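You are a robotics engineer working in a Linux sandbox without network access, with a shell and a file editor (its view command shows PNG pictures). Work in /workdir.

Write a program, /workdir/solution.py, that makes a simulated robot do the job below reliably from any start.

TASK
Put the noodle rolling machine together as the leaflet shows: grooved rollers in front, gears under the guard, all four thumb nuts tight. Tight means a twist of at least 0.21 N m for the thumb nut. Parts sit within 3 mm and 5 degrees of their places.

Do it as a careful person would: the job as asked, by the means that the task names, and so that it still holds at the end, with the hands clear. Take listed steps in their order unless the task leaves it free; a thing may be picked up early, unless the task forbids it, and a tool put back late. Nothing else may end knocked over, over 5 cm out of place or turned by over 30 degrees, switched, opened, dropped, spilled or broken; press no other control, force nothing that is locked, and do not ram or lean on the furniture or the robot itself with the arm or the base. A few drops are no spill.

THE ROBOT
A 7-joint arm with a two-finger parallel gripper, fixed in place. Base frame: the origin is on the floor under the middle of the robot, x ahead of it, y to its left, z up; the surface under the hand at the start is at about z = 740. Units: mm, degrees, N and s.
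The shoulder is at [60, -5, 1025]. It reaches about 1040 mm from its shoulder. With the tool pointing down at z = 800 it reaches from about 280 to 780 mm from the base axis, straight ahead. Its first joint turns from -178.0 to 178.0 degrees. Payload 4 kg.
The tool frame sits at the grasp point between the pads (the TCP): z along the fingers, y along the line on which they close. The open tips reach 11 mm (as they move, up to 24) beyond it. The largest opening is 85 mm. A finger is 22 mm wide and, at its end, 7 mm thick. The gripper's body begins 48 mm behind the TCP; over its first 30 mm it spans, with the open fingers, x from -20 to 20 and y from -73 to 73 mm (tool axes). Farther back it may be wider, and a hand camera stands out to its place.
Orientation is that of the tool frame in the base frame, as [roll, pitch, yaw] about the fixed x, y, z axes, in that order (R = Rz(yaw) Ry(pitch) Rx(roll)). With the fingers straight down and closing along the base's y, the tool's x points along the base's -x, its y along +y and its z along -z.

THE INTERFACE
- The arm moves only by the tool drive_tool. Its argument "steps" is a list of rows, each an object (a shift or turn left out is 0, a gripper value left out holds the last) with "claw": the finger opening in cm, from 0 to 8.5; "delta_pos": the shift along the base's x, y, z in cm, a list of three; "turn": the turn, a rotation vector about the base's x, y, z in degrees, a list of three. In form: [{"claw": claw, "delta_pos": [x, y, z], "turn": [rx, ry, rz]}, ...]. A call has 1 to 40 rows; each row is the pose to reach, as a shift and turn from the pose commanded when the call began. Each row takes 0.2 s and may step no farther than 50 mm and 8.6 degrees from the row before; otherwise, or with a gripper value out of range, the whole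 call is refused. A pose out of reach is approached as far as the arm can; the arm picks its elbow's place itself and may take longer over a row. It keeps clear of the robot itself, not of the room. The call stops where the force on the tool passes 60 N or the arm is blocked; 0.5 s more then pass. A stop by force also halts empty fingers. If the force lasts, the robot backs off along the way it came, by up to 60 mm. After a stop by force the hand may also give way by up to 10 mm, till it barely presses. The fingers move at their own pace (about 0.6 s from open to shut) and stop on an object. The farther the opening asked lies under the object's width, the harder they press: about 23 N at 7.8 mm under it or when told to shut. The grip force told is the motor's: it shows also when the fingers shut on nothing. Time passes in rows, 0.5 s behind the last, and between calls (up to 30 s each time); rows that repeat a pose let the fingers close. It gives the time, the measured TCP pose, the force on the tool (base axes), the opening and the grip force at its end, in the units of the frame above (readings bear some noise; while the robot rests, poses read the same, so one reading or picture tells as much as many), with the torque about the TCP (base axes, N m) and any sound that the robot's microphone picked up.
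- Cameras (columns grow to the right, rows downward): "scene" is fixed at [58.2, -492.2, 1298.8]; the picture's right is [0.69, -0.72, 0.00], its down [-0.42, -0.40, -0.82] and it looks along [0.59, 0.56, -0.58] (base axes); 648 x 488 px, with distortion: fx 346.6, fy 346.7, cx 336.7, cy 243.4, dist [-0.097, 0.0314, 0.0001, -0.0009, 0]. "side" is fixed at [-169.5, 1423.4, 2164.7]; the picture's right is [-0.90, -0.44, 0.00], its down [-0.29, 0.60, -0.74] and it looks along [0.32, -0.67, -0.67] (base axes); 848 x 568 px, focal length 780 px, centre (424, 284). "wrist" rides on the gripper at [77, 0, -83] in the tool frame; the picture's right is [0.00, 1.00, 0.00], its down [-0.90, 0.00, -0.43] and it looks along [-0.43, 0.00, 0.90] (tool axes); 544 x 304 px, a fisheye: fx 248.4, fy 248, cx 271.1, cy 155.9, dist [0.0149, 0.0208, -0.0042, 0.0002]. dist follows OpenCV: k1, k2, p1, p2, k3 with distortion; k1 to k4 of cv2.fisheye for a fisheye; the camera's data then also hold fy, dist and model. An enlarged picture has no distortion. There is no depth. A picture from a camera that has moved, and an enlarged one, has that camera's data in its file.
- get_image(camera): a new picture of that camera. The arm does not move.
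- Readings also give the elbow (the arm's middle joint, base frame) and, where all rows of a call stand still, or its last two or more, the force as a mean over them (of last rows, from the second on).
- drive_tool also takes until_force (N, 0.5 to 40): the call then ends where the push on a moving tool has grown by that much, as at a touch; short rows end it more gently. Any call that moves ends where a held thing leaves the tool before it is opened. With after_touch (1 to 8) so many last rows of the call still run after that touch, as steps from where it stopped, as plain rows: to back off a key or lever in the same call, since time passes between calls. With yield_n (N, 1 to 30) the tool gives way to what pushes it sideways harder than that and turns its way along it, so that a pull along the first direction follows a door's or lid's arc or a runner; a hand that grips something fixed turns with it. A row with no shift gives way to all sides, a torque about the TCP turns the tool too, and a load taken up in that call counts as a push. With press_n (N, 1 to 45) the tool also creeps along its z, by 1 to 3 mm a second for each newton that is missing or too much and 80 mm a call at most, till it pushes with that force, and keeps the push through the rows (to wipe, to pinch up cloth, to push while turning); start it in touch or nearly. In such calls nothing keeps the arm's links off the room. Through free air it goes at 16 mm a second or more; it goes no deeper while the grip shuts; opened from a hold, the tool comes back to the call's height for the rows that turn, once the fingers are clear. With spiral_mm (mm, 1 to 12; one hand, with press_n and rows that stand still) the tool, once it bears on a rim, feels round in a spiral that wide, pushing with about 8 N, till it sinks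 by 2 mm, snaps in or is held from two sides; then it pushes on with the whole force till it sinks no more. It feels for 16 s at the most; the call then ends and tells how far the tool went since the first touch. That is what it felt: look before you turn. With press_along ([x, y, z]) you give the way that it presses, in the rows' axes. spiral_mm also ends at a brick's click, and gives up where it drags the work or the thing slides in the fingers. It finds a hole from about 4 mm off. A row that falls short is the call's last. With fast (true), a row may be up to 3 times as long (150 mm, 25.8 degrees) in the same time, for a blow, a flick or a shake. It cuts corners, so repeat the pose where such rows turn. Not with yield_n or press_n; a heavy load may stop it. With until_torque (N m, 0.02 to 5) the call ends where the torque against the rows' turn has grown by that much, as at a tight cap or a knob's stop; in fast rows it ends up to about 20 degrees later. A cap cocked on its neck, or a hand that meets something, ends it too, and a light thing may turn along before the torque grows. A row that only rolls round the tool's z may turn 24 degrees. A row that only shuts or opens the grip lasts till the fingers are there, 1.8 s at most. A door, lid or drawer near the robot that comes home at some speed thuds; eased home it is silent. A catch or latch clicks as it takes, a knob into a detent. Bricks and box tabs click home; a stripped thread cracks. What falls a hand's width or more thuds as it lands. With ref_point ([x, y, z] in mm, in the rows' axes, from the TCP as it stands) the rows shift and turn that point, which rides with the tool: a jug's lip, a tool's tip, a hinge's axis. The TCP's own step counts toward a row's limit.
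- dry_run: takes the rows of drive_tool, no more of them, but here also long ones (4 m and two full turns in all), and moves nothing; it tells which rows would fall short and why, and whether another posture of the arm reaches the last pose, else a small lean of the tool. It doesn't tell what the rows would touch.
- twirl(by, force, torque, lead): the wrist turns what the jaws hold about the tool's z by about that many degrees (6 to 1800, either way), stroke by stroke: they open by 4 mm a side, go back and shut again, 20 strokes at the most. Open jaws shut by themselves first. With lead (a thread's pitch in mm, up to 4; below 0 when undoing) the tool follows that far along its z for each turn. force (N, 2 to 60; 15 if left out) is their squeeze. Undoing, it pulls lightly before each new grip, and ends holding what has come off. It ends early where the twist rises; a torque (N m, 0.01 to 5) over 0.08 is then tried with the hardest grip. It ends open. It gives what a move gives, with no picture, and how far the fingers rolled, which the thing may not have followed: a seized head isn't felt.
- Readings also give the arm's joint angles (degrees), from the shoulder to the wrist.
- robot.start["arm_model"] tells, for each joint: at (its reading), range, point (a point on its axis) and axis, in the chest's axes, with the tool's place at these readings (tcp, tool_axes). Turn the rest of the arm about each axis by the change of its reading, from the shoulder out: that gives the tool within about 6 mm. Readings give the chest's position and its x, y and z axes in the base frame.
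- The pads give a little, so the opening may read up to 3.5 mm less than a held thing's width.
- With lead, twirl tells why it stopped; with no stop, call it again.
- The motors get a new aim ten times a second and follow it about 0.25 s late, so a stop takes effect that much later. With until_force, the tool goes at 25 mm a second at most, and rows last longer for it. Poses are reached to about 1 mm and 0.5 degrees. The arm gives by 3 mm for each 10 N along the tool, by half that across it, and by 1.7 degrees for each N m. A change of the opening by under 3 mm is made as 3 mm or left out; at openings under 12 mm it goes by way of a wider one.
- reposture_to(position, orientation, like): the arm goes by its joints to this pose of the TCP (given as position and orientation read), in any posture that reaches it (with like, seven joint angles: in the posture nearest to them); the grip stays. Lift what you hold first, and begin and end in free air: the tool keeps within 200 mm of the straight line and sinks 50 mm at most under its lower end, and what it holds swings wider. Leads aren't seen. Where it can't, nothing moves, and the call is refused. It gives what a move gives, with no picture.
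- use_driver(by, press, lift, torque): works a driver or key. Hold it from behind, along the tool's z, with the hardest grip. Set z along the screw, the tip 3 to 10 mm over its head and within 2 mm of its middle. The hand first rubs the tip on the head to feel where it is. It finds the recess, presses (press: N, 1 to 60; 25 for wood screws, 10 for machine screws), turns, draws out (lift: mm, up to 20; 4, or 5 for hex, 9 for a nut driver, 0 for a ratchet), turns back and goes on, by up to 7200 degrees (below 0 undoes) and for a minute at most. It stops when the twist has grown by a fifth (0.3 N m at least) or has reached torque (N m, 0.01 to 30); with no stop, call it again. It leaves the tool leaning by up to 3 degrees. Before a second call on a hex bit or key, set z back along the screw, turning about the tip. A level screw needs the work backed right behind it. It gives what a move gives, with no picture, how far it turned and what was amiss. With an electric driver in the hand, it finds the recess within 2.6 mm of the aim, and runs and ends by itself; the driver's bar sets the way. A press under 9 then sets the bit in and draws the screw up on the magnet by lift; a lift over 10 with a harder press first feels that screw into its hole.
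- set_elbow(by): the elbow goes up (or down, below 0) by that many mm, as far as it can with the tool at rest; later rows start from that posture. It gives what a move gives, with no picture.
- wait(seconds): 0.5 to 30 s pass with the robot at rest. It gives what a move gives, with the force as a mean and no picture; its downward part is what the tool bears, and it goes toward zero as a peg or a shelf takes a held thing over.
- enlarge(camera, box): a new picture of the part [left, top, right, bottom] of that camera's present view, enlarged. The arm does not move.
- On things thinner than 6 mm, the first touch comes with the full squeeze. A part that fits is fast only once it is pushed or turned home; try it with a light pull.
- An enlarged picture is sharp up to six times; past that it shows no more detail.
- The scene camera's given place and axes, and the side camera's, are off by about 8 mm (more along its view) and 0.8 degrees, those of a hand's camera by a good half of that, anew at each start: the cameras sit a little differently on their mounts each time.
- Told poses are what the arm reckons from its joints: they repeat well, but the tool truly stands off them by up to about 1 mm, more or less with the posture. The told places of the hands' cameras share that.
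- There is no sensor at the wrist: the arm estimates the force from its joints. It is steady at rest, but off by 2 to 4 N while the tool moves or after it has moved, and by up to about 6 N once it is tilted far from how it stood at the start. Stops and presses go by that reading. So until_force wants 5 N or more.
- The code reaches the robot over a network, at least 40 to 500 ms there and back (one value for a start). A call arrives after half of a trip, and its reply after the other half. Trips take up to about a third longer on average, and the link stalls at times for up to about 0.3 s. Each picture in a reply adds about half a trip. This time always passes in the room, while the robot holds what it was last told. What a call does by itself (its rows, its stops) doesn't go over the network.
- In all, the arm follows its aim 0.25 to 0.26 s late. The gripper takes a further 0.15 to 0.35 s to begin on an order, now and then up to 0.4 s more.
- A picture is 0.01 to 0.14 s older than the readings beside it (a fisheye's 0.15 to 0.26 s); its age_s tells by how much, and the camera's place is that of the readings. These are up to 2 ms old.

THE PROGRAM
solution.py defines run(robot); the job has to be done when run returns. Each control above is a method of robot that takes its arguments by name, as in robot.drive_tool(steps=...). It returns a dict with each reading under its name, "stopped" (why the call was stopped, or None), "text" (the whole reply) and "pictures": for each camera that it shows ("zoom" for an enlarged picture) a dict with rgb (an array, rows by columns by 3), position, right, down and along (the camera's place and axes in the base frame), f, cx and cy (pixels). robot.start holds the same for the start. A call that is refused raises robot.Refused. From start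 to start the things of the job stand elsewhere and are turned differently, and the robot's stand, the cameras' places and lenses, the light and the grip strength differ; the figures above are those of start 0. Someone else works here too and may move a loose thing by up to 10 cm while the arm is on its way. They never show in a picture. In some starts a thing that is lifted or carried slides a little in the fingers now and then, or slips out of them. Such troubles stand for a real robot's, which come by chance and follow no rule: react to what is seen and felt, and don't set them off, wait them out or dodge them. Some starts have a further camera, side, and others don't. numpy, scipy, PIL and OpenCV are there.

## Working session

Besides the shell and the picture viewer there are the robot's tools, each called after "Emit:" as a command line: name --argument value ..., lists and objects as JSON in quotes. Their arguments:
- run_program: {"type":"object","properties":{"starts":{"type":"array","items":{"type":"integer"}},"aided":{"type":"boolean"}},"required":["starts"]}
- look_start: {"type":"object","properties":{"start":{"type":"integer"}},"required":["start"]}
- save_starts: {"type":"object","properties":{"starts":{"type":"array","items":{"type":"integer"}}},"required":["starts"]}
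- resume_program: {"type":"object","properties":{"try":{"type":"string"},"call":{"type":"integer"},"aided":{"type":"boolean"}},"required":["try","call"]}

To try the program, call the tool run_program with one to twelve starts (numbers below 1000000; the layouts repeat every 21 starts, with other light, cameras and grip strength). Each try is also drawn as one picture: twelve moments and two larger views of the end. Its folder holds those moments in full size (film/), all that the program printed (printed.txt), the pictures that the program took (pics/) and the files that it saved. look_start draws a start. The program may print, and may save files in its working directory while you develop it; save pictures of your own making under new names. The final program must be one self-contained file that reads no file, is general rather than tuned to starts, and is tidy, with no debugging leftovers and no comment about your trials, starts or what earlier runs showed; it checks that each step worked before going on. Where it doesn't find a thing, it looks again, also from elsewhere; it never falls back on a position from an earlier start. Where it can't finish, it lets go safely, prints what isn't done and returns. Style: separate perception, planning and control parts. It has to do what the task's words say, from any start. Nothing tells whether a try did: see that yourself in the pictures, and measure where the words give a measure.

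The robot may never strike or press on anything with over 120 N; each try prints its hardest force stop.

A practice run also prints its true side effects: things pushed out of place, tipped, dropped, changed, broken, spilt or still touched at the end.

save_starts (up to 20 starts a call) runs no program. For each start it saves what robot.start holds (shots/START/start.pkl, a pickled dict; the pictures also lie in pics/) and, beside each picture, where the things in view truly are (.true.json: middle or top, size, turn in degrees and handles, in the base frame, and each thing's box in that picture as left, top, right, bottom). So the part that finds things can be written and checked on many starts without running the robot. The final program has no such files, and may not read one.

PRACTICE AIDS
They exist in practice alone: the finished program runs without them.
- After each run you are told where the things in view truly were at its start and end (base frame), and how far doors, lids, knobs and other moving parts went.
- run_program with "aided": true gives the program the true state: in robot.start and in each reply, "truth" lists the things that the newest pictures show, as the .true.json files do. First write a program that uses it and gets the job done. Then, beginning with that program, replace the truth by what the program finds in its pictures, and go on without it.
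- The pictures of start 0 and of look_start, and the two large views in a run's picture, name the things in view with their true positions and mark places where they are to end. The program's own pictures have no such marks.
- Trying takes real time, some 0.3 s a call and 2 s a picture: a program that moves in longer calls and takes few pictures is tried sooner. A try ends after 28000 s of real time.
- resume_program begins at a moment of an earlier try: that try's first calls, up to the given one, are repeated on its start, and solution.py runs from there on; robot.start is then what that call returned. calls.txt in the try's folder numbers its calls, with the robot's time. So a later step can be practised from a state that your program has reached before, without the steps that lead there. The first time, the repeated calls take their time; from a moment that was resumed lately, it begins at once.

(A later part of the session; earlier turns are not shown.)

```bash
cd /workdir; ls; wc -l src/*; cat src/h_job.py
```

```text
dev
pics
runs
shots
solution.py
src
src_024
src_026
src_027
src_032
src_037
start0
   263 src/a_geometry.py
   231 src/b_shapes.py
   285 src/c_vision.py
   329 src/d_finding.py
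   180 src/e_reach.py
   454 src/f_grasps.py
   161 src/g_arm.py
   547 src/h_job.py
  2450 total


# ======================================================================================
# Control: the job
# ======================================================================================

CALIBRATION_VIEWS = [(135, 45, 330), (100, 10, 260), (60, 45, 380), (20, 20, 300), (-20, 0, 380), (-60, 40, 280),
                     (-100, 15, 400), (-135, 45, 320)]
SURVEY_POINTS = [(-110, -450), (230, -450), (230, -150), (-110, -150), (-110, 150), (230, 150), (230, 450), (-110, 450)]
STROKE = 7.5 * 360 / KNURL_RIDGES  # ends between two ridges, so a nut that turned along looks different
MOVES_PER_SEAT = 16


class Job:
    """Looks, picks and places until the machine is together."""

    def __init__(self, robot):
        self.arm = Arm(robot)
        self.camera = HandCamera(self.arm)
        self.scene, self.seats = None, seats_of_leaflet()
        self.held, self.hold = None, None

    # ---- moving through free air ----

    def cloud(self):
        points = hand_cloud(self.arm.opening)
        return np.vstack([points, apply(self.hold, self.held.part.kind.shape.sketch)]) if self.held else points

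    def surroundings(self):
        return self.scene.surroundings(*([self.held.part] if self.held else []))

    def check_grip(self):
        if self.held and (self.arm.opening < max(self.held.grasp.width - 6, 0.3) or self.arm.lost_hold):
            self.lose_part("slipped out of the fingers")

    def lose_part(self, how):
        part, self.held = self.held.part, None
        self.scene.forget(part, apply(self.arm.tool @ self.hold, part.kind.shape.middle))
        raise Setback(f"the {part.kind.name} {how}")

    def must(self, arrived, what):
        self.check_grip()
        if not arrived:
            raise Setback(what)

    def cross(self, goal):
        risk = self.scene.drop_risk if self.held else lambda points: 3 * rise(points[:, 2], BENCH_HEIGHT + 150, BENCH_HEIGHT + 110)
        paths = (plan_path(self.arm.tool, self.arm.roll, goal, self.cloud(), self.surroundings(), risk, lean) for lean in (0, 12))
        path = next(filter(None, paths), None)
        if path is None:
            raise Setback("no free path")
        self.must(self.arm.follow(path, 30.0 if self.held else 44.0), "stopped on the way")

    def go_home(self):
        self.cross(home_pose(self.arm.tool))
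        if self.arm.drift > 15 and not self.arm.reposture():
            self.cross(home_pose(self.arm.tool, lean=65))  # the wrist can turn over only where it is nearly straight
            self.arm.reposture()
            self.cross(home_pose(self.arm.tool))

    def travel(self, goal):
        """Goes to a pose in free air, and raises the elbow, which drifts aside on the way."""
        try:
            self.cross(goal)
        except Setback:
            if self.arm.reply["stopped"] or self.arm.lost_hold:
                raise
            self.go_home()
            self.cross(goal)
        if self.arm.drift > 15:
            self.arm.raise_elbow()
        if self.arm.drift > 60:
            self.go_home()
            self.cross(goal)

    def withdraw(self, direction, least=0.0):
        goal = way_out(self.arm.tool, direction, self.cloud(), self.surroundings(), least)
        self.must(self.arm.drive(paced(straight(self.arm.tool, goal), 20.0) + [goal]), "stopped while withdrawing")

    # ---- looking ----

    def view_from(self, point, radius, options):
        tool = best_viewpoint(self.camera.mount, point, options, self.cloud(), self.surroundings())
        if tool is None:
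            return []
        self.travel(tool)
        return [self.camera.picture(point, radius)]

    def view_from_above(self, point, radius, distance, side=0, slant=0):
        side += bearing(point - SHOULDER)
        return self.view_from(point, radius, [
            (abs(tilted - slant) / 10 + abs(turned) / 40 + more / 50, distance + more, side + turned, tilted, 18)
            for tilted in range(-45, 41, 5) for turned in both_ways(30, 60) for more in (0, 100)])

    def far_views(self):
        """Views from the cameras in the room, and then from the hand's, high over several sides."""
        yield from (fixed_view(picture) for name, picture in self.arm.robot.start["pictures"].items() if name != "wrist")
        for side in both_ways(45):
            stances = stances_through([stance_of(self.arm.tool, self.arm.roll), np.r_[480 * heading(side) + 110 * Z, 0, 0, 0]])
            self.arm.follow([self.arm.tool] + [pose_of(stance) for stance in stances])
            yield self.camera.picture(apply(self.arm.tool, 400 * Z), 450)

    def measure_base(self):
        for machine in map(find_base, self.far_views()):
            if machine is not None and self.calibrate_on(machine):
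                return
        raise Impasse("the base is nowhere to be seen")

    def calibrate_on(self, machine):
        """Measures the base and the hand camera's place together, from close views; tells whether these show the base."""
        self.scene, middle, views = Scene(machine), apply(machine, (0, -10, 40)), []
        self.go_home()
        for side, slant, distance in CALIBRATION_VIEWS:
            side += bearing(middle - SHOULDER)
            views += self.view_from(middle, 165, [
                (less / 20 + more / 60 + abs(turned) / 20, distance + more, side + turned, slant - less, 25)
                for less in (0, 10, 20, 30) for more in (0, 50, 100) for turned in both_ways(15)])
        self.camera.gain = bench_gain(views, self.scene.machine)
        for view in views:
            view.gain = self.camera.gain
        for spread in (10, 4):
            found = calibrate(views, self.scene.machine, spread)
            if found is None:
                return False
            self.scene.machine, correction = found
            self.camera.mount = self.camera.mount @ correction
            for view in views:
                view.pose = view.pose @ correction
        return True

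    def survey(self, side=0, fallen=False):
        """Looks over the whole bench, and gives the parts that are newly found."""
        views = []
        for x, y in SURVEY_POINTS:
            views += self.view_from_above(apply(self.scene.bench, (x, y, 0)), 275, 540, side)
        if self.scene.leaflet is None:
            self.scene.chart(views)
        self.scene.prune(views)
        found = self.scene.find_flat(views, (self.scene.bench, *self.scene.limits), fallen, 0.35 if fallen else 0.45)
        dump('survey', views, self.scene.bodies())  # DEV
        note('survey: missing', [(k.name, self.scene.missing(k)) for k in PARTS if self.scene.missing(k)])  # DEV
        return found

    def review(self, point):
        """Looks round a point of the bench from two sides."""
        area = self.scene.area_round(point, 170)
        views = [view for side in (-60, 60) for view in self.view_from_above(place_of(area[0]), 200, 380, side, 15)]
        self.scene.prune(views)
        dump('review', views, self.scene.bodies())  # DEV
        self.examine(self.scene.find_flat(views, area, fallen=True, least=0.55))
        self.examine(self.scene.find_perched(views, area))
        note('  review', point, 'missing', [(k.name, self.scene.missing(k)) for k in PARTS if self.scene.missing(k)])  # DEV

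    def examine(self, parts):
        """Looks closely, from all sides, at those of some newly found parts that aren't beyond doubt."""
        for part in parts:
            if part.perched or part.merit < 0.82:
                radius = part.kind.shape.radius
                views = [view for side, slant in ((-85, 25), (0, 10), (85, 25), (0, -25))
                         for view in self.view_from_above(part.middle, radius + 30, 170 + 1.5 * radius, side, slant)]
                dump('examine', views, self.scene.bodies())  # DEV
                if views:
                    self.scene.reconsider(part, views)

    def look_for(self, kind):
        """Searches for a part round the place where one was lost, and everywhere if there is no other."""
        point = self.scene.last_seen.get(kind)
        if point is not None:
            for side in range(0, 360, 90):
                if not self.scene.loose(kind):
                    self.review(point + 200 * heading(side))
        for side, fallen in ((0, False), (60, True)):
            if not self.scene.loose(kind):
                self.examine(self.survey(side, fallen))
        if not self.scene.loose(kind):
            raise Impasse(f"a {kind.name} is nowhere to be seen")

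    def observe(self, part):
        """Measures a loose part anew from where the hand is."""
        kind, others = part.kind, self.scene.bodies(part)
        view = self.camera.picture(part.middle, kind.shape.radius + 12)
        if view.shows(skin_in_sight(kind.shape, part.pose, view.eye, 40)[0], others).mean() < 0.3:
            return
        turns = twins(kind.shape)[:2 if kind is GUARD and kind.rank(part.pose) == 0 else 1]
        guesses = [dataclasses.replace(part, pose=part.pose @ spin) for spin in turns]
        merit, seen = max(((refit(guess, [view], others), guess) for guess in guesses), key=lambda item: item[0])
        note('  see', part.kind.name, '%.2f' % merit, untwist(inverse(part.pose) @ seen.pose))  # DEV
        dump('see', [view], [seen.body], others)  # DEV
        if merit < 0.5:
            self.scene.misses.append(part.pose)
            self.scene.forget(part, part.middle)
            raise Setback(f"the {kind.name} isn't where it was")
        if kind is NUT:
            seen.pose = seen.pose @ turn(Z, -untwist(inverse(part.pose) @ seen.pose)[5])
        turned, part.pose = gap(part.pose, seen.pose)[1], seen.pose
        if turned > 15:
            raise Setback(f"the {kind.name} lies otherwise than it seemed")

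    def measure_hold(self):
        """Measures how the held part sits in the fingers, where it may have slid."""
        shape, tool = self.held.part.kind.shape, self.arm.tool
        view = self.camera.picture(apply(tool @ self.hold, shape.middle), shape.radius + 10)
        pose, merit = fit_in_hand(self.held.part.kind, tool @ self.hold, view, tool)
        note('  hold %.2f' % merit, untwist(inverse(tool) @ pose @ inverse(self.hold)), 'width', self.arm.opening, 'F', self.arm.force)  # DEV
        dump('hold', [view], [(shape, pose)])  # DEV
        self.check_grip()
        if merit > 0.5:
            self.hold = inverse(tool) @ pose
            slid, turned = gap(self.held.grasp.tool, inverse(self.hold))
            if slid > 20 or turned > 15:
                self.give_up_move()
                raise Setback(f"the {self.held.part.kind.name} has slid far in the fingers")
        return merit > 0.5

    def give_up_move(self):
        """Makes the move under way one that only lays the held part down."""
        self.held = Planner(self.scene, self.held.part).lay_down(Grasp(inverse(self.hold), self.held.grasp.width, 0.0))

    def machine_near(self, seat):
        """The machine's frame as the hand camera shows it round a seat."""
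        scene, target = self.scene, place_of(self.scene.machine @ seat.pose)
        hidden_by = [(self.held.part.kind.shape, self.arm.tool @ self.hold)]
        hidden_by += [part.body for part in scene.loose() if part is not self.held.part]
        if seat.guide is None:
            view = self.camera.picture((target + place_of(scene.machine)) / 2 + 20 * Z, 150)
            machine = scene.local_correction(view, target, hidden_by) @ scene.machine
            dump('machine', [view], [(s, machine @ inverse(scene.machine) @ p) for s, p in scene.assembly()])  # DEV
        else:
            guide = seat.guide.part
            view = self.camera.picture(target + 15 * Z, 70)
            pivot = shift(*target) @ turn(Z, bearing(scene.machine[:3, 0]))
            spread = (0.7, 2.0 if guide.kind is DRIVE else 0.7, 0.3, 0.03, 0.03, 0.2)
            pose = fine_fit([guide.body], [view], pivot, spread, hidden_by + scene.assembly(guide),
                            reaches=(8, 6, 4, 3, 2.5)) @ guide.pose
            dump('machine', [view], [(guide.kind.shape, pose)])  # DEV
            machine = pose @ inverse(seat.guide.nominal(scene.machine, pose))
        note('  machine', untwist(inverse(scene.machine @ shift(*place_of(seat.pose))) @ machine @ shift(*place_of(seat.pose))))  # DEV
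        return machine

    def seen_seated(self, seat, without=None, least=0.45):
        """The pose of the part that is in a seat, as seen from here or else from two more sides; None if none is."""
        shape, others = seat.kind.shape, self.scene.bodies(without)
        middle = apply(self.scene.machine @ seat.pose, shape.middle)
        for side in (None, -60, 60):
            views = ([self.camera.picture(middle, shape.radius + 25)] if side is None else
                     self.view_from_above(middle, shape.radius + 25, 150 + 1.5 * shape.radius, side, 25))
            pose, merit = fit_in_seat(seat, self.scene.machine, views, others) if views else (None, 0)
            if merit > least:
                return pose
        return None

    # ---- handling ----

    def pick(self, move):
        arm, part, grasp = self.arm, move.part, move.grasp
        arm.set_opening(move.opening)
        tool = grasp.on(part.pose)
        self.travel(way_out(tool, -tool[:3, 2], self.cloud(), self.surroundings(), 80))
        self.observe(part)
        tool = grasp.on(part.pose)
        reached = arm.line(tool @ shift(z=-45), 20.0) and arm.slide(place_of(tool) - place_of(arm.tool), 5.0, until_force=8)
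        note('  at grasp', untwist(inverse(tool) @ arm.tool), arm.reply['stopped'])  # DEV
        if reached:
            arm.set_opening(0)
            note('  closed', arm.opening, arm.reply['gripper_force'], untwist(inverse(tool) @ arm.tool), arm.force)  # DEV
        excess, askew = arm.opening - grasp.width, 0.6 * abs(grasp.skew)
        if not reached or not -min(5, grasp.width - 0.3) < excess < 2 + askew:
            arm.set_opening(move.opening)
            self.withdraw(-tool[:3, 2], 80)
            self.scene.forget(part, part.middle)
            raise Setback(f"the grasp on the {part.kind.name} failed")
        if grasp.skew:
            jammed = dataclasses.replace(grasp, skew=grasp.skew * rise(excess, 0, askew))
            part.pose = tool @ inverse(jammed.on(part.pose)) @ part.pose
        miss = place_of(inverse(arm.tool) @ tool) * [1, 0, 1]
        self.held, self.hold = move, shift(*miss) @ inverse(tool) @ part.pose
        self.withdraw(way_up(part, tool, arm.opening, self.scene.obstacles(part)), 20)

    def release(self, opening):
        self.held.part.pose, self.held = self.arm.tool @ self.hold, None
        self.arm.set_opening(opening)

    def push_along(self, way, goal, beyond, speed, force):
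        """Slides along a way to so far beyond a pose, or till it is blocked; gives what is left to that pose."""
        def left():
            return (place_of(goal) - place_of(self.arm.tool)) @ way

        if left() + beyond > 0.3:
            self.arm.slide((left() + beyond) * way, speed, until_force=force)
        note('    push left %.1f' % left(), 'off', (inverse(goal) @ self.arm.tool)[:3, 3], 'F', self.arm.force, self.arm.reply['stopped'])  # DEV
        self.check_grip()
        return left()

    def set_down(self, goal):
        arm = self.arm
        self.travel(way_out(goal @ inverse(self.hold), Z, self.cloud(), self.surroundings(), 30))
        self.measure_hold()
        tool = goal @ inverse(self.hold)
        if arm.line(moved(tool, 10 * Z), 15.0, until_force=8):
            self.push_along(-Z, tool, 3.0, 1.5, 6)
        self.check_grip()
        part = self.held.part
        part.perched &= goal is part.pose
        self.release(arm.opening + 14)
        part.pose = goal if part.perched else settled(part.kind, goal, self.scene.bench)
        self.withdraw(-arm.tool[:3, 2], 80)
        self.observe(part)

    def enter(self, move):
        """Brings the held part into its seat as far as the hand takes it; gives the tool's pose for that."""
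        arm, seat = self.arm, move.seat
        way = self.scene.machine[:3, :3] @ seat.way
        before = moved(move.goal @ inverse(self.hold), -(seat.travel + 10) * way)
        self.travel(way_out(before, Z, self.cloud(), self.surroundings()))
        self.must(self.measure_hold(), f"the {seat.name} isn't seen well in the fingers")
        goal = self.machine_near(seat) @ inverse(self.scene.machine) @ move.goal
        tool = goal @ inverse(self.hold)
        if abs(way[2]) < 0.5:
            self.must(arm.line(moved(tool, -(seat.travel + 10) * way), 15.0), "stopped before the seat")
        arm.aim(moved(tool, -(seat.travel + 3) * way), place_of(self.hold))
        note('  aimed', untwist(inverse(moved(goal, -(seat.travel + 3) * way)) @ arm.tool @ self.hold))  # DEV
        axis = self.scene.machine[:3, 1]
        for nudge in ((0, 0, 8), (0, 1.2, 8), (1.2, 0.5, 8), (-1.2, 0.5, 8)):
            if seat.kind is GUARD:  # its foot is too far from the fingers to be felt in
                arm.aim(moved(tool, self.scene.machine[:3, :3] @ nudge), place_of(self.hold))
            left = self.push_along(way, tool, seat.press, 1.5, 7)
            if left < (7 if seat.kind in ROLLERS else 2.5):
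                return tool
            if seat.kind is not GUARD:
                arm.feel_in(way)
                note('    felt', [l for l in arm.reply['text'].splitlines() if 'went' in l or 'stopped' in l])  # DEV
            if seat.kind in ROLLERS:  # the slots don't hold it along its axis
                arm.slide((place_of(tool) - place_of(arm.tool)) @ axis * axis, 1.5, until_force=7)
        arm.slide((place_of(tool) - place_of(arm.tool)) @ way * way - (seat.travel + 10) * way, 6.0)
        self.must(False, f"the {seat.name} doesn't go in")

    def tighten(self, nut):
        """Screws a thumb nut down to a pose, until the hardest grip slips on it three times without turning it."""
        arm, angles, lead = self.arm, [], STROKE / 360 * THREAD_PITCH
        start = pose_of(np.r_[place_of(nut) + (4.5 + tip_reach(29)) * Z - SHOULDER, 0, 0, STROKE / 2])
        if lean_of(arm.tool) > 3 or gap(arm.tool, start)[0] > 25:
            self.withdraw(-arm.tool[:3, 2], 40)
            arm.set_opening(40)
            self.travel(moved(start, 40 * Z))
        else:
            arm.spin(stance_of(arm.tool, arm.roll)[5] - STROKE / 2, 40)
        for stroke in range(24):
            if stroke == 0 or max(gap(arm.tool, start)) > 1.2:
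                arm.line(start, 12.0)
            turned = arm.spin(STROKE, 0, lead)
            note('    stroke', stroke, apply(inverse(self.scene.machine), place_of(arm.tool)), 'w', arm.opening, 'F', arm.force, arm.reply['torque'], arm.reply['stopped'], arm.reply['joint angles'])  # DEV
            if not turned or abs(arm.opening - 28.5) > 3:
                arm.set_opening(40)
                return False
            arm.spin(-STROKE, 40, -lead)
            if stroke >= 10:
                angles.append(knurl_angle(self.camera.picture(apply(nut, NUT.shape.middle), 22), nut))
                note('    knurl %.1f' % angles[-1])  # DEV
            if len(angles) >= 4 and np.abs(wrap(np.diff(angles[-4:]) * KNURL_RIDGES)).max() < 4 * KNURL_RIDGES:
                return True
        return False

    def come_down(self, place, closing, opening):
        """Lowers the upright tool to a place, its fingers closing along a line; gives that pose."""
        tool = min((frame(place, np.cross(s * closing, -Z), s * closing, -Z) for s in SIGNS), key=lambda pose: Posture(pose).strain())
        self.arm.set_opening(opening)
        self.travel(way_out(tool, Z, hand_cloud(opening), self.surroundings(), 40))
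        self.arm.aim(moved(tool, 10 * Z), np.zeros(3))
        self.arm.slide(-10 * Z, 3.0, until_force=8)
        return tool

    def slide_home(self, part, goal):
        """Pinches the wheel or a roller at its very top, where the fingers clear the machine, and slides it along its axis."""
        arm, axis = self.arm, self.scene.machine[:3, 1]
        closing, width, height = (axis, 16, 36.5) if part.kind is WHEEL else (np.cross(axis, Z), 32, -2)
        rest = (place_of(goal) - place_of(part.pose)) @ axis
        tool = self.come_down(place_of(part.pose) + (height + tip_reach(width)) * Z, closing, width + 9)
        arm.set_opening(0)
        note('  home', arm.opening, rest, untwist(inverse(tool) @ arm.tool), arm.force)  # DEV
        for _ in range(2):
            self.push_along(np.sign(rest) * axis, moved(tool, rest * axis), 0.3, 1.5, 7)
        arm.set_opening(width + 5)
        self.withdraw(Z, 60)

    def square_table(self, goal):
        """Pushes on the feed table's rear edge with both fingers, which turns it square on its post."""
        back, left = self.scene.machine[:3, :2].T
        tool = self.come_down(place_of(goal) + (26 + 11 + 10) * back + (41 + tip_reach(76)) * Z, left, 76)
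        self.push_along(-back, moved(tool, -10 * back), 0.8, 1.5, 6)
        self.arm.slide(8 * back, 4.0)
        self.withdraw(Z, 80)

    def ease_upright(self, goal):
        """Lets the guard, which leans on the inner finger, down along that finger's tip; falling upright, it would skid."""
        arm = self.arm
        inner = -np.sign(arm.tool[:3, 1] @ goal[:3, 0])
        tip = np.array([0, inner * arm.opening / 2, tip_reach(arm.opening)])
        tool = turn(goal[:3, 1], 16) @ arm.tool
        end = apply(goal, (-15.5, apply(inverse(goal) @ arm.tool, tip)[1], 90))
        arm.line(moved(tool, end - apply(tool, tip)), 3.0, until_force=6)
        note('  eased', apply(inverse(goal) @ arm.tool, tip), arm.force, arm.reply['stopped'])  # DEV
        arm.slide(12 * Z, 2.0)

    def install(self, move):
        arm, seat, part, machine = self.arm, move.seat, move.part, self.scene.machine
        tool = self.enter(move)
        if seat.kind is GUARD:
            tool = moved(tool, -3.3 * machine[:3, 1])  # snug against the rail
            arm.aim(tool, place_of(self.hold))
            self.push_along(-Z, tool, 2.7, 1.0, 5)
        self.release(move.grasp.width + {FEED_TABLE: 5, GUARD: 6}.get(seat.kind, 8))
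        nominal = machine @ seat.nominal(machine, part.pose)
        if seat.kind is NUT:
            return self.fasten(seat, part)
        if seat.kind is GUARD:
            self.ease_upright(nominal)
        if seat.kind is WHEEL:
            self.withdraw(-arm.tool[:3, 2], 30)
            self.slide_home(part, nominal)
            part.pose = nominal
        else:
            part.pose = nominal
            self.withdraw(-arm.tool[:3, 2], 60)
        self.confirm(seat, part)

    def fasten(self, seat, nut):
        """Makes tight a nut that sits on its stud."""
        nut.pose = shift(*nut.pose[:2, 3], (self.scene.machine @ seat.pose)[2, 3])
        tight = any(self.tighten(nut.pose) for _ in range(2))
        self.withdraw(Z, 60)
        if not tight:
            self.scene.forget(nut, nut.middle)
            raise Setback(f"the {seat.name} doesn't get tight")
        self.confirm(seat, nut)

    def confirm(self, seat, part):
        """Checks that a part is in its seat, and sets right what is only out along its axis or turned on its post."""
        for tries_left in (2, 1, 0):
            pose = self.seen_seated(seat, part)
            if pose is None:
                self.scene.forget(part, part.middle)
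                raise Setback(f"the {seat.name} isn't seen in its place")
            part.pose, nominal = pose, self.scene.machine @ seat.nominal(self.scene.machine, pose)
            distance, angle = gap(nominal, pose)
            if tries_left and seat.kind in (WHEEL, *ROLLERS) and abs((inverse(nominal) @ pose)[0, 3]) > 1.6:
                self.slide_home(part, nominal)
            elif tries_left and seat.kind is FEED_TABLE and angle > 2:
                self.square_table(nominal)
            else:
                break
        if distance > 3 or (angle > 5 and seat.kind is not NUT):
            raise Setback(f"the {seat.name} is out of its place")
        seat.part, part.fitted = part, True

    # ---- the job as a whole ----

    def recover(self, seat):
        """Looks for what was lost: in the seat, if it was lost over that, and round about."""
        scene = self.scene
        while scene.unreviewed and any(map(scene.missing, PARTS)):
            point = scene.unreviewed.pop()
            over_seat = np.linalg.norm((point - place_of(scene.machine @ seat.pose))[:2]) < 40
            pose = self.seen_seated(seat, least=0.7) if over_seat and scene.missing(seat.kind) and seat.kind is not NUT else None
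            if pose is not None:
                scene.parts.append(Thing(seat.kind, pose))
                return self.confirm(seat, scene.parts[-1])
            self.review(point)
        scene.unreviewed = []
        for nut in scene.loose(NUT) if seat.kind is NUT else []:
            offset = inverse(scene.machine @ seat.pose) @ nut.pose
            if np.linalg.norm(offset[:2, 3]) < 4 and offset[2, 3] < 9.5 and offset[2, 2] > 0.9:
                return self.fasten(seat, nut)

    def advance(self, seat):
        """Carries out one move toward filling a seat."""
        if self.held is None:
            self.recover(seat)
            if seat.part is not None:
                return
            self.look_for(seat.kind)
            move = plan_rescue(self.scene, self.seats) or plan_move(self.scene, seat, self.seats)
            if move is None:
                raise Impasse(f"no way is found to fetch the {seat.name}")
            note(seat.name, '<-', move.part.kind.name, move.part.middle, 'seat' if move.seat else 'bench', 'w', move.grasp.width, move.opening, 'lean %.0f' % lean_of(move.part.pose @ move.grasp.tool), 'skew', move.grasp.skew, 't', self.arm.reply['time_s'])  # DEV
            self.pick(move)
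        if self.held.attempts >= 2:
            self.give_up_move()
        self.held.attempts += 1
        if self.held.seat:
            self.install(self.held)
        else:
            self.set_down(self.held.goal)

    def fill(self, seat):
        for _ in range(MOVES_PER_SEAT):
            try:
                self.advance(seat)
            except Setback as setback:
                print(f"Trying again: {setback}.")
                note('SETBACK', setback)  # DEV
                self.get_clear()
            if seat.part is not None:
                return
        raise Impasse(f"the {seat.name} couldn't be fitted")

    def get_clear(self):
        """Takes the hand out of a tight place."""
        with contextlib.suppress(Setback):
            self.withdraw(Z if self.held else -self.arm.tool[:3, 2], 20)

    def lower_and_let_go(self):
        """Lowers the held part where it is, and opens the fingers only once it rests on something."""
        arm = self.arm
        for _ in range(4):
            arm.slide((BENCH_HEIGHT - arm.tool[2, 3]) * Z, 5.0, until_force=6)
            body = self.held.part.kind.shape, arm.tool @ self.hold
            if clearance(*body, self.scene.obstacles(self.held.part), 10) < 10:
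                return self.release(arm.opening + 14)

    def finish(self):
        """Puts back what the hand still holds, and takes the hand away."""
        with contextlib.suppress(Setback, self.arm.robot.Refused):
            if self.held:
                self.give_up_move()
                self.set_down(self.held.goal)
        with contextlib.suppress(Setback, self.arm.robot.Refused):
            if self.held:
                self.lower_and_let_go()
            if self.scene and not self.held:
                self.get_clear()
                self.cross(home_pose(self.arm.tool))
        if self.held:
            print(f"The {self.held.part.kind.name} is still in the hand; it would fall from here.")


def run(robot):
    job = Job(robot)
    try:
        job.measure_base()
        job.survey()
        for seat in job.seats:
            job.fill(seat)
    except (Impasse, Setback, robot.Refused) as reason:
        print(f"Stopped: {reason}.")
    job.finish()
    left = [seat.name for seat in job.seats if seat.part is None]
    print("Not fitted: " + ", ".join(left) + "." if left else "The machine is together.")
```

```bash
cd /workdir; cat src/a_geometry.py src/b_shapes.py
```

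```text
"""Assembles the noodle rolling machine as its leaflet shows.

The file has five parts: geometry, the shapes of the things, perception, planning and control.
Lengths are in mm, angles in degrees, poses are 4 x 4 matrices in the robot's base frame.
"""
import contextlib
import dataclasses
import functools
import itertools
import math
from dataclasses import dataclass

import cv2
import numpy as np
from scipy.optimize import least_squares
from scipy.spatial.transform import Rotation

# ======================================================================================
# Geometry
# ======================================================================================

X, Y, Z = np.eye(3)


def unit(v):
    v = np.asarray(v, float)
    return v / np.maximum(np.linalg.norm(v, axis=-1, keepdims=True), 1e-12)


def shift(x=0.0, y=0.0, z=0.0):
    pose = np.eye(4)
    pose[:3, 3] = x, y, z
    return pose


def turn(axis, degrees):
    pose = np.eye(4)
    pose[:3, :3] = Rotation.from_rotvec(np.asarray(axis, float) * degrees, degrees=True).as_matrix()
    return pose


def frame(origin, x, y, z):
    pose = shift(*origin)
    pose[:3, :3] = np.column_stack([x, y, z])
    return pose


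def inverse(pose):
    back = np.eye(4)
    back[:3, :3], back[:3, 3] = pose[:3, :3].T, -pose[:3, 3] @ pose[:3, :3]
    return back


def apply(pose, points):
    return np.asarray(points, float) @ pose[:3, :3].T + pose[:3, 3]


def place_of(pose):
    return pose[:3, 3].copy()


def moved(pose, by):
    return shift(*by) @ pose


def twist(six):
    """The pose for a shift (mm) and a rotation vector (degrees)."""
    return shift(*six[:3]) @ turn(six[3:], 1.0)


def untwist(pose):
    return np.r_[pose[:3, 3], Rotation.from_matrix(pose[:3, :3]).as_rotvec(degrees=True)]


def gap(a, b):
    """Distance and angle between two poses."""
    six = untwist(inverse(a) @ b)
    return np.linalg.norm(six[:3]), np.linalg.norm(six[3:])


def bearing(v):
    return np.degrees(np.arctan2(v[1], v[0]))


def heading(degrees):
    return turn(Z, degrees)[:3, 0]


def wrap(degrees):
    return (degrees + 180.0) % 360.0 - 180.0


def angle_between(a, b):
    return np.degrees(np.arccos(np.clip(unit(a) @ unit(b), -1.0, 1.0)))


def spaced(low, high, step):
    """Middles of equal pieces of a range, each about a step long."""
    count = max(1, int((high - low) / step + 0.63))
    return low + (np.arange(count) + 0.5) * (high - low) / count


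def spanning(low, high, step):
    """Values from one end of a range to the other, a step apart at most."""
    return np.linspace(low, high, int(np.ceil(abs(high - low) / step)) + 1)


def edge_rows(points, tangent, first, second, rounding, side=0.0):
    """Edge samples: core point, tangent, both face normals, rounding, and side for a rod's flank."""
    columns = [np.broadcast_to(c, points.shape) for c in (points, tangent, first, second)]
    return np.hstack(columns + [np.tile([rounding, side], (len(points), 1))])


class Box:
    """A block between the given ranges, with rounded edges."""

    def __init__(self, x, y, z, rounding=0.0, colour=None, drawn=True):
        limits = np.sort(np.array([x, y, z], float), axis=1)
        self.middle, self.half = limits.mean(1), (limits[:, 1] - limits[:, 0]) / 2
        self.rounding, self.colour, self.drawn = rounding, colour, drawn
        normals = np.vstack([np.eye(3), -np.eye(3)])
        self.planes = np.column_stack([normals, normals @ self.middle + np.tile(self.half, 2)])

    def edges(self, step):
        rows, axes, core = [], np.eye(3), self.half - self.rounding
        for k, s, t in itertools.product(range(3), (-1, 1), (-1, 1)):
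            i, j = (k + 1) % 3, (k + 2) % 3
            run = spaced(-core[k], core[k], step)[:, None] * axes[k]
            points = self.middle + run + s * core[i] * axes[i] + t * core[j] * axes[j]
            rows.append(edge_rows(points, axes[k], s * axes[i], t * axes[j], self.rounding))
        return np.vstack(rows)

    def skin(self, step):
        rows = []
        for k, s in itertools.product(range(3), (-1, 1)):
            runs = [[s * h] if i == k else spaced(-h, h, step) for i, h in enumerate(self.half)]
            points = self.middle + np.array(list(itertools.product(*runs)))
            rows.append(np.hstack([points, np.tile(s * np.eye(3)[k], (len(points), 1))]))
        return np.vstack(rows)

    def wire(self, step):
        runs = ([spanning(-h, h, step) if i == k else (-h, h) for i, h in enumerate(self.half)] for k in range(3))
        return self.middle + np.unique([point for run in runs for point in itertools.product(*run)], axis=0)


class Rod:
    """A cylinder along axis 0, 1 or 2 through a point, over a range of that axis."""

    def __init__(self, axis, through, span, radius, rounding=0.0, colour=None, drawn=True):
        self.axis, self.u, self.v = np.roll(np.eye(3), -axis, axis=0)
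        self.foot = np.asarray(through, float) * (1 - self.axis)
        self.span, self.radius, self.rounding = sorted(span), radius, rounding
        self.colour, self.drawn = colour, drawn
        normals = np.vstack([self.spokes(12), self.axis, -self.axis])
        reach = np.r_[np.full(12, 0.97 * radius), self.span[1], -self.span[0]]
        self.planes = np.column_stack([normals, normals @ self.foot + reach])

    def spokes(self, count):
        angles = np.arange(count)[:, None] * 2 * np.pi / count
        return np.cos(angles) * self.u + np.sin(angles) * self.v

    def rim(self, level, radius, facing, outward, step):
        spokes = self.spokes(max(12, int(2 * np.pi * self.radius / step / 4 + 0.37) * 4))
        points = self.foot + level * self.axis + radius * spokes
        return edge_rows(points, np.cross(self.axis, spokes), facing * self.axis, outward * spokes, self.rounding)

    def edges(self, step):
        r, (low, high) = self.rounding, self.span
        core = self.foot + spaced(low + r, high - r, step)[:, None] * self.axis
        flanks = [edge_rows(core, self.axis, 0, 0, self.radius, side) for side in (-1, 1)]
        return np.vstack(flanks + [self.rim(low + r, self.radius - r, -1, 1, step),
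                                   self.rim(high - r, self.radius - r, 1, 1, step)])

    def skin(self, step):
        spokes = self.spokes(max(8, int(2 * np.pi * self.radius / step)))
        rows = [np.hstack([self.foot + level * self.axis + self.radius * spokes, spokes])
                for level in spaced(*self.span, step)]
        for (level, facing), radius in itertools.product(zip(self.span, (-1, 1)), spaced(0, self.radius, step)):
            spokes = self.spokes(max(3, int(2 * np.pi * radius / step)))
            points = self.foot + level * self.axis + radius * spokes
            rows.append(np.hstack([points, np.tile(facing * self.axis, (len(points), 1))]))
        return np.vstack(rows)

    def wire(self, step):
        ring = self.foot + self.radius * self.spokes(max(2, int(np.pi * self.radius / step / 2)) * 4)
        return np.vstack([ring + level * self.axis for level in spanning(*self.span, 1.5 * step)])


def bore(axis, mouth, facing, radius, step=1.5):
    """Edge samples of the mouth of a round hole."""
    return Rod(axis, mouth, (0, 1), radius).rim(mouth[axis], radius, facing, -1, step)


class Shape:
    """A rigid thing made of boxes and rods, with samples of its edges and of its skin."""

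    def __init__(self, solids, marks=(), step=3.0, colour=None):
        self.solids, self.colour = solids, colour
        self.planes = np.stack([s.planes[np.arange(14) % len(s.planes)] for s in solids])
        edges, skin, self.colours = list(marks), [], []
        owners = [-1] * sum(len(rows) for rows in marks)
        for index, solid in enumerate(solids):
            others = np.arange(len(solids)) != index
            rows = solid.skin(2 * step)
            rows = rows[self.distance(rows[:, :3], others) > 0.05]
            skin.append(rows)
            self.colours += [solid.colour or colour] * len(rows)
            if solid.drawn:
                rows = solid.edges(step)
                corner = rows[:, :3] + rows[:, 12:13] * (rows[:, 6:9] + rows[:, 9:12])
                edges.append(rows[(self.distance(corner, others) > 0.3) | (rows[:, 13] != 0)])
                owners += [index] * len(edges[-1])
        self.owners = np.array(owners)
        self.edges = np.vstack(edges) if edges else np.zeros((0, 14))
        self.skin, self.colours = np.vstack(skin), np.array(self.colours)
        self.wire, self.sketch = (np.vstack([solid.wire(k * step) for solid in solids]) for k in (2, 8))
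        self.low, self.high = self.wire.min(0), self.wire.max(0)
        self.middle, self.radius = (self.low + self.high) / 2, np.linalg.norm(self.high - self.low) / 2

    def distance(self, points, which=slice(None)):
        """How far points lie outside the shape (at least); negative inside."""
        planes = self.planes[which]
        return (planes[..., :3] @ points.T - planes[..., 3:]).max(1).min(0, initial=np.inf)

    def nearest(self, points, enough):
        """The least distance of the points, up to what is enough."""
        near = ((points > self.low - enough) & (points < self.high + enough)).all(1)
        return self.distance(points[near]).min(initial=enough)

    def hides(self, eye, points, margin, owners=-1):
        """Which points the shape, grown by a margin, hides from the eye; a point's own solid doesn't count."""
        normals, reach = self.planes[..., :3], self.planes[..., 3:] + margin
        inside = reach - normals @ points.T
        rate = normals @ (eye - points).T
        cut = inside / np.where(np.abs(rate) < 1e-9, 1e-9, rate)
        enter = np.where(rate <= -1e-9, cut, 0.0).max(1, initial=0.0)
        leave = np.where(rate > -1e-9, cut, 1.0).min(1, initial=1.0)
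        return ((enter < leave) & (np.arange(len(self.planes))[:, None] != owners)).any(0)

    def outline(self, eye):
        """Edge points that the eye sees, their tangents, which are silhouettes, and their rows."""
        core, tangent, first, second = (self.edges[:, k:k + 3] for k in (0, 3, 6, 9))
        rounding, side = self.edges[:, 12], self.edges[:, 13]
        sight = eye - core
        sees_first, sees_second = (sight * first).sum(1) > rounding, (sight * second).sum(1) > rounding
        across, outward = unit(np.cross(tangent, sight)), unit(first + second)
        across *= np.where(side != 0, side, np.sign((across * outward).sum(1)))[:, None]
        crease = sees_first & sees_second
        points = core + rounding[:, None] * np.where(crease[:, None], outward, across)
        rows = np.flatnonzero(sees_first | sees_second | (side != 0))
        rows = rows[~self.hides(eye, points[rows] + 0.3 * unit(sight[rows]), -0.1, self.owners[rows])]
        return points[rows], tangent[rows], ~crease[rows], rows


def clearance(shape, pose, others, enough):
    """The room between a posed shape and the other (shape, pose) pairs, up to what is enough."""
    for other, there in others:
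        between = inverse(there) @ pose
        middle = apply(between, shape.middle)
        if np.linalg.norm(middle - np.clip(middle, other.low, other.high)) < shape.radius + enough:
            enough = other.nearest(apply(between, shape.wire), enough)
            enough = shape.nearest(apply(inverse(between), other.wire), enough)
    return enough


# ======================================================================================
# The shapes of the things, and their places in the machine
# ======================================================================================
# The machine's frame lies on the base plate between the studs: x to the back, y to the left.

BENCH_HEIGHT = 740.0
PLATE = 14.0
STUD_X, STUD_Y, STUD_TOP = 66.0, 79.0, 122.5
POST_X, POST_TOP = 78.0, 27.5
SLOT_X, FRAME_TOP, BAR_TOP = 30.0, 94.0, 106.0
LOWER_AXLE, UPPER_AXLE = 33.0, 65.0
SHAFT_SHOULDER, SHAFT_END = 97.0, 127.0
NUT_TOP, KNURL_RIDGES, THREAD_PITCH = 14.7, 14, 1.25
SIGNS = (-1, 1)


def base_shape():
    solids = [Box((-87.3, 97.4), (-131.6, 107.8), (-PLATE, 0), 1.5),
              Box((POST_X - 6.7, POST_X + 6.7), (-6.7, 6.7), (0, POST_TOP), 1.0, "steel"),
              Box((-60.5, 60.5), (-130, -126.5), (0, 6), drawn=False)]
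    for s in SIGNS:
        solids.append(Box((s * 57.2, s * 60.5), (-126.5, -96.7), (0, 6), drawn=False))
        solids += [Rod(2, (s * STUD_X, t * STUD_Y, 0), (0, STUD_TOP), 3.9, 1.0, "steel") for t in SIGNS]
    for screw, ear in ((120, (107.8, 130)), (-144.1, (-154, -131.6))):
        solids += [Box((-71.9, -48.1), ear, (-PLATE, -9.5), 0.5),
                   Rod(2, (-60, screw, 0), (-9.5, -7), 4.3, 0.5, "steel")]
    return Shape(solids, colour="red")


def frame_shape():
    wall = (-9, 9)
    solids = [Box((-15, 15), (-78, 78), (0, 7)), Box(wall, (-78, 78), (7, 27))]
    solids += [Box(wall, tooth, (27, FRAME_TOP)) for tooth in ((-78, -36.8), (-23.2, 23.2), (36.8, 78))]
    return Shape(solids, [bore(2, (0, s * STUD_X, FRAME_TOP), 1, 4.7) for s in SIGNS], colour="pale")


def bar_shape():
    return Shape([Box((-8.9, 8.9), (-78, 78), (0, 12))],
                 [bore(2, (0, s * STUD_X, 12), 1, 4.9) for s in SIGNS], 2.0, "red")


def block_shape():
    flanges = [Box((s * 9.7, s * 12.4), (-11, 11), (0, 22), 0.9) for s in SIGNS]
    return Shape(flanges + [Box((-9.7, 9.7), (-5.8, 5.8), (0, 21.9), 0.3)], (), 1.2, "brass")


def nut_shape():
    return Shape([Rod(2, (0, 0, 0), (4.8, NUT_TOP), 14.8, 0.9), Rod(2, (0, 0, 0), (0, 4.8), 9, 0.5)],
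                 [bore(2, (0, 0, NUT_TOP), 1, 5.0, 0.8), bore(2, (0, 0, 0), -1, 5.0, 0.8)], 1.5, "dark")


def roller_shape(colour, driven=False):
    spans = [((-63, 63), 16, colour), ((-SHAFT_SHOULDER, -63), 6, "steel"), ((63, 95.8), 6, "steel"),
             ((95.8, 105), 16.7, "dark")] + driven * [((-SHAFT_END, -SHAFT_SHOULDER), 4.9, "steel")]
    return Shape([Rod(0, (0, 0, 0), span, radius, 0.5, paint) for span, radius, paint in spans], (), 2.5)


def guard_shape():
    solids = [Box((0.4, 4.3), (-56, 56), (0, 92), 0.8), Box((4.3, 14), (-56, 56), (0, 3.9), 0.8),
              Box((-14.5, 0.4), (-56, 56), (88, 92), 0.8)]
    return Shape(solids + [Box((-14.5, 0.4), (s * 52, s * 56), (0, 88), 0.8) for s in SIGNS], colour="green")


def feed_table_shape():
    solids = [Box((-60.2, 60.2), (-26.1, 26.1), (45.2, 50), 0.8), Box((-30.2, 30.2), (-15.3, 15.3), (0, 45.2), 0.8, "dark")]
    return Shape(solids + [Box((s * 57.5, s * 60.1), (-26.4, 26.4), (50, 62), 0.5) for s in SIGNS], (), 2.5, "grey")


def wheel_shape():
    solids = [Rod(0, (0, 0, 0), (-8, 8), 41.9, 0.7), Rod(0, (0, 0, 0), (-13, 13), 11.9, 0.7),
              Rod(0, (0, 0, 25.8), (-36.5, -8), 6.8, 2.0, "dark")]
    marks = [bore(0, (s * x, 0, 0), s, radius, step) for s in SIGNS for x, radius, step in ((13, 5.3, 1.5), (8, 34.1, 3.0))]
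    return Shape(solids, marks, 2.0, "red")


def rack_shape():
    solids = [Box((s * 74, s * 84), (-124, 124), (0, 18)) for s in SIGNS]
    solids += [Box((-74, 74), (s * 114, s * 122), (0, 8)) for s in SIGNS]
    for s, t, y in itertools.product(SIGNS, SIGNS, (-93, -31, 31, 93)):
        solids.append(Box((s * 74, s * 84), (y + t * 7.5, y + t * 12.5), (18, 30), drawn=False))
    return Shape(solids, step=4.0, colour="pale")


def wheel_stand_shape():
    walls = [Box((s * 9.5, s * 13.5), (-28, 28), (4, 20)) for s in SIGNS]
    return Shape([Box((-27, 27), (-35, 35), (0, 4))] + walls, step=2.0, colour="pale")


def leaflet_shape():
    """The board, upright in its own frame, and the room that its prop takes behind it."""
    return Shape([Box((0, 3), (-210, 210), (0, 297), colour="pale"),
                  Box((3, 170), (-134, 134), (20, 295), colour="steel", drawn=False)], step=8.0)


def tip_reach(opening):
    """How far the finger tips stand beyond the TCP at an opening."""
    return np.sqrt(57.5 ** 2 - (opening / 2 - 5.7) ** 2) - 33.2


@functools.lru_cache(maxsize=None)
def hand_shape(opening):
    """The gripper's fingers and palm in the tool frame."""
    pad, tip = opening / 2, tip_reach(opening)
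    solids = [Box((-20, 20), (-42, 42), (-85, -56), drawn=False),
              Rod(2, (0, 0, 0), (-140, -78), 38.5, drawn=False)]
    knuckle = np.array([58 + 0.05 * opening, -63 - 0.28 * opening])
    for s in SIGNS:
        steps = [(11, 0, 7.3, 37.5, 0), (8, 7, 14, 38, 5), (8, 7, 18, 40, 18), (10, 5, 24, 45, 30),
                 (15, 1, 31, 57, 39)]
        solids += [Box((-wide, wide), (s * (pad + inner), s * (pad + outer)), (tip - far, tip - near), drawn=False)
                   for wide, inner, outer, far, near in steps]
        for part in (0.35, 0.7, 1.0):
            y, z = (1 - part) * np.array([pad + 25, tip - 51]) + part * knuckle
            inner = (1 - part) * pad + part * 8
            solids.append(Box((-20, 20), (s * inner, s * (y + 6)), (z - 12, z + 5), drawn=False))
    return Shape(solids, step=4.0)


def wrist_shape():
    """What rides behind the gripper: the wrist, the camera and the other attachments."""
    boxes = [((62, 104), (-16, 16), (-118, -76)), ((30, 80), (-10, 10), (-135, -100)),
             ((30, 82), (-47, 47), (-190, -140)), ((-60, -35), (-16, 16), (-138, -90))]
    return Shape([Rod(2, (0, 0, 0), (-355, -140), 48, drawn=False)] + [Box(*box, drawn=False) for box in boxes], step=7.0)


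@functools.lru_cache(maxsize=None)
def block_of_room(x, y, z):
    return Shape([Box(x, y, z, drawn=False)], step=200.0)


BASE, WRIST, CAMERA_PLACE = base_shape(), wrist_shape(), (77, 0, -83)
BENCH = block_of_room((-1500, 1500), (-1500, 1500), (-100, 0))
ROBOT_STAND = (block_of_room((-200, 130), (-75, 75), (0, 1110)), np.eye(4))
WALL = block_of_room((0, 500), (-1500, 1500), (-100, 1500))


def resting(shape, tilt=np.eye(4), lift=0.0):
    """The pose of a tilted shape that rests on the bench, its middle over the origin."""
    middle = apply(tilt, shape.middle)
    return shift(-middle[0], -middle[1], lift - apply(tilt, shape.wire)[:, 2].min()) @ tilt


def looks_alike(shape, a, b):
    return shape.distance(apply(inverse(a) @ b, shape.sketch)).max() <= 2


@dataclass(eq=False)
class Kind:
    """A sort of thing: how it looks, how it may lie, and how well that fixes its pose.

    The rests are lists of resting poses, from the usual ones to those that are hardest to set right.
    """
    name: str
    count: int
    shape: Shape
    colour: str
    rests: list
    play: tuple = (3, 3, 0.1, 0.05, 0.05, 4)
    telltale: Shape = None

    def leaning(self):
        """The rests, and poses tilted from them as when the thing leans on something, without those that look alike."""
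        tilts = [np.eye(4)] + [turn(axis, angle) for axis in (X, -X, Y, -Y) for angle in (22, 43)]
        poses = []
        for rest, tilt in itertools.product((rest for rests in self.rests for rest in rests[::1 + len(rests) // 4]), tilts):
            pose = resting(self.shape, tilt @ rest)
            if not any(looks_alike(self.shape, old, turn(Z, yaw) @ pose) for old in poses for yaw in range(0, 360, 90)):
                poses.append(pose)
        return poses

    def rank(self, pose):
        """Which of the lists of rests a pose is nearest to."""
        return int(np.argmin([min(angle_between(pose[2, :3], rest[2, :3]) for rest in rests) for rests in self.rests]))


def kind_of(name, count, shape, colour, *falls, **more):
    rests = [[resting(shape, tilt) for tilt in tilts] for tilts in ([np.eye(4)], *falls)]
    return Kind(name, count, shape, colour, rests, **more)


def roller_kind(name, count, colour, driven=False):
    shape = roller_shape(colour, driven)
    spigot = Shape([Rod(0, (0, 0, 0), (-SHAFT_END, -SHAFT_SHOULDER - 5), 4.9, 0.5)], step=1.0) if driven else None
    return Kind(name, count, shape, colour, [[resting(shape, lift=7.3)], [resting(shape)]], (3, 3, 0.15, 0.01, 0.1, 2), spigot)


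def wheel_kind():
    shape = wheel_shape()
    rests = [[resting(shape, turn(X, roll)) for roll in range(0, 360, 30)],
             [resting(shape, turn(Y, 79) @ turn(X, roll)) for roll in range(0, 360, 45)], [resting(shape, turn(Y, -66))]]
    return Kind("hand wheel", 1, shape, "red", rests, (3, 3, 1.2, 12, 2, 6))


FRAME = kind_of("side frame", 2, frame_shape(), "pale", [turn(Y, 93.7), turn(Y, -93.7)])
BAR = kind_of("clamp bar", 2, bar_shape(), "red", [turn(Y, 90)])
BLOCK = kind_of("bearing block", 4, block_shape(), "brass", [turn(X, 90)], [turn(Y, 90)], play=(2, 2, 0.1, 0.05, 0.05, 6))
NUT = kind_of("thumb nut", 4, nut_shape(), "dark", [turn(X, 90)], [turn(X, 180)], play=(2, 2, 0.1, 0.05, 0.05, 6))
GUARD = kind_of("gear guard", 1, guard_shape(), "green", [turn(Y, 96.3), turn(X, 90), turn(X, -90)], [turn(Y, -90)])
FEED_TABLE = kind_of("feed table", 1, feed_table_shape(), "grey", [turn(X, 76.5), turn(X, -76.5)], [turn(X, 180)])
GROOVED, SMOOTH = roller_kind("grooved roller", 2, "brass"), roller_kind("smooth roller", 1, "grey")
DRIVE, WHEEL = roller_kind("drive roller", 1, "grey", True), wheel_kind()
RACK = kind_of("roller rack", 1, rack_shape(), "pale")
STAND = kind_of("wheel stand", 1, wheel_stand_shape(), "pale")
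LEAFLET, ROLLERS = leaflet_shape(), (GROOVED, SMOOTH, DRIVE)
PARTS = [GUARD, WHEEL, BAR, FRAME, GROOVED, DRIVE, SMOOTH, FEED_TABLE, BLOCK, NUT]


@dataclass(eq=False)
class Thing:
    """A thing that was seen, and how well it matched. A perched one doesn't lie flat on the bench."""
    kind: Kind
    pose: np.ndarray
    fitted: bool = False
    perched: bool = False
    merit: float = 1.0

    @property
    def play(self):
        """How far its pose may be off, in a level frame."""
        return np.maximum(self.kind.play, (0, 0, 5, 7, 7, 0) if self.perched else 0)

    @property
    def body(self):
        return self.kind.shape, self.pose

    @property
    def middle(self):
        return apply(self.pose, self.kind.shape.middle)
```

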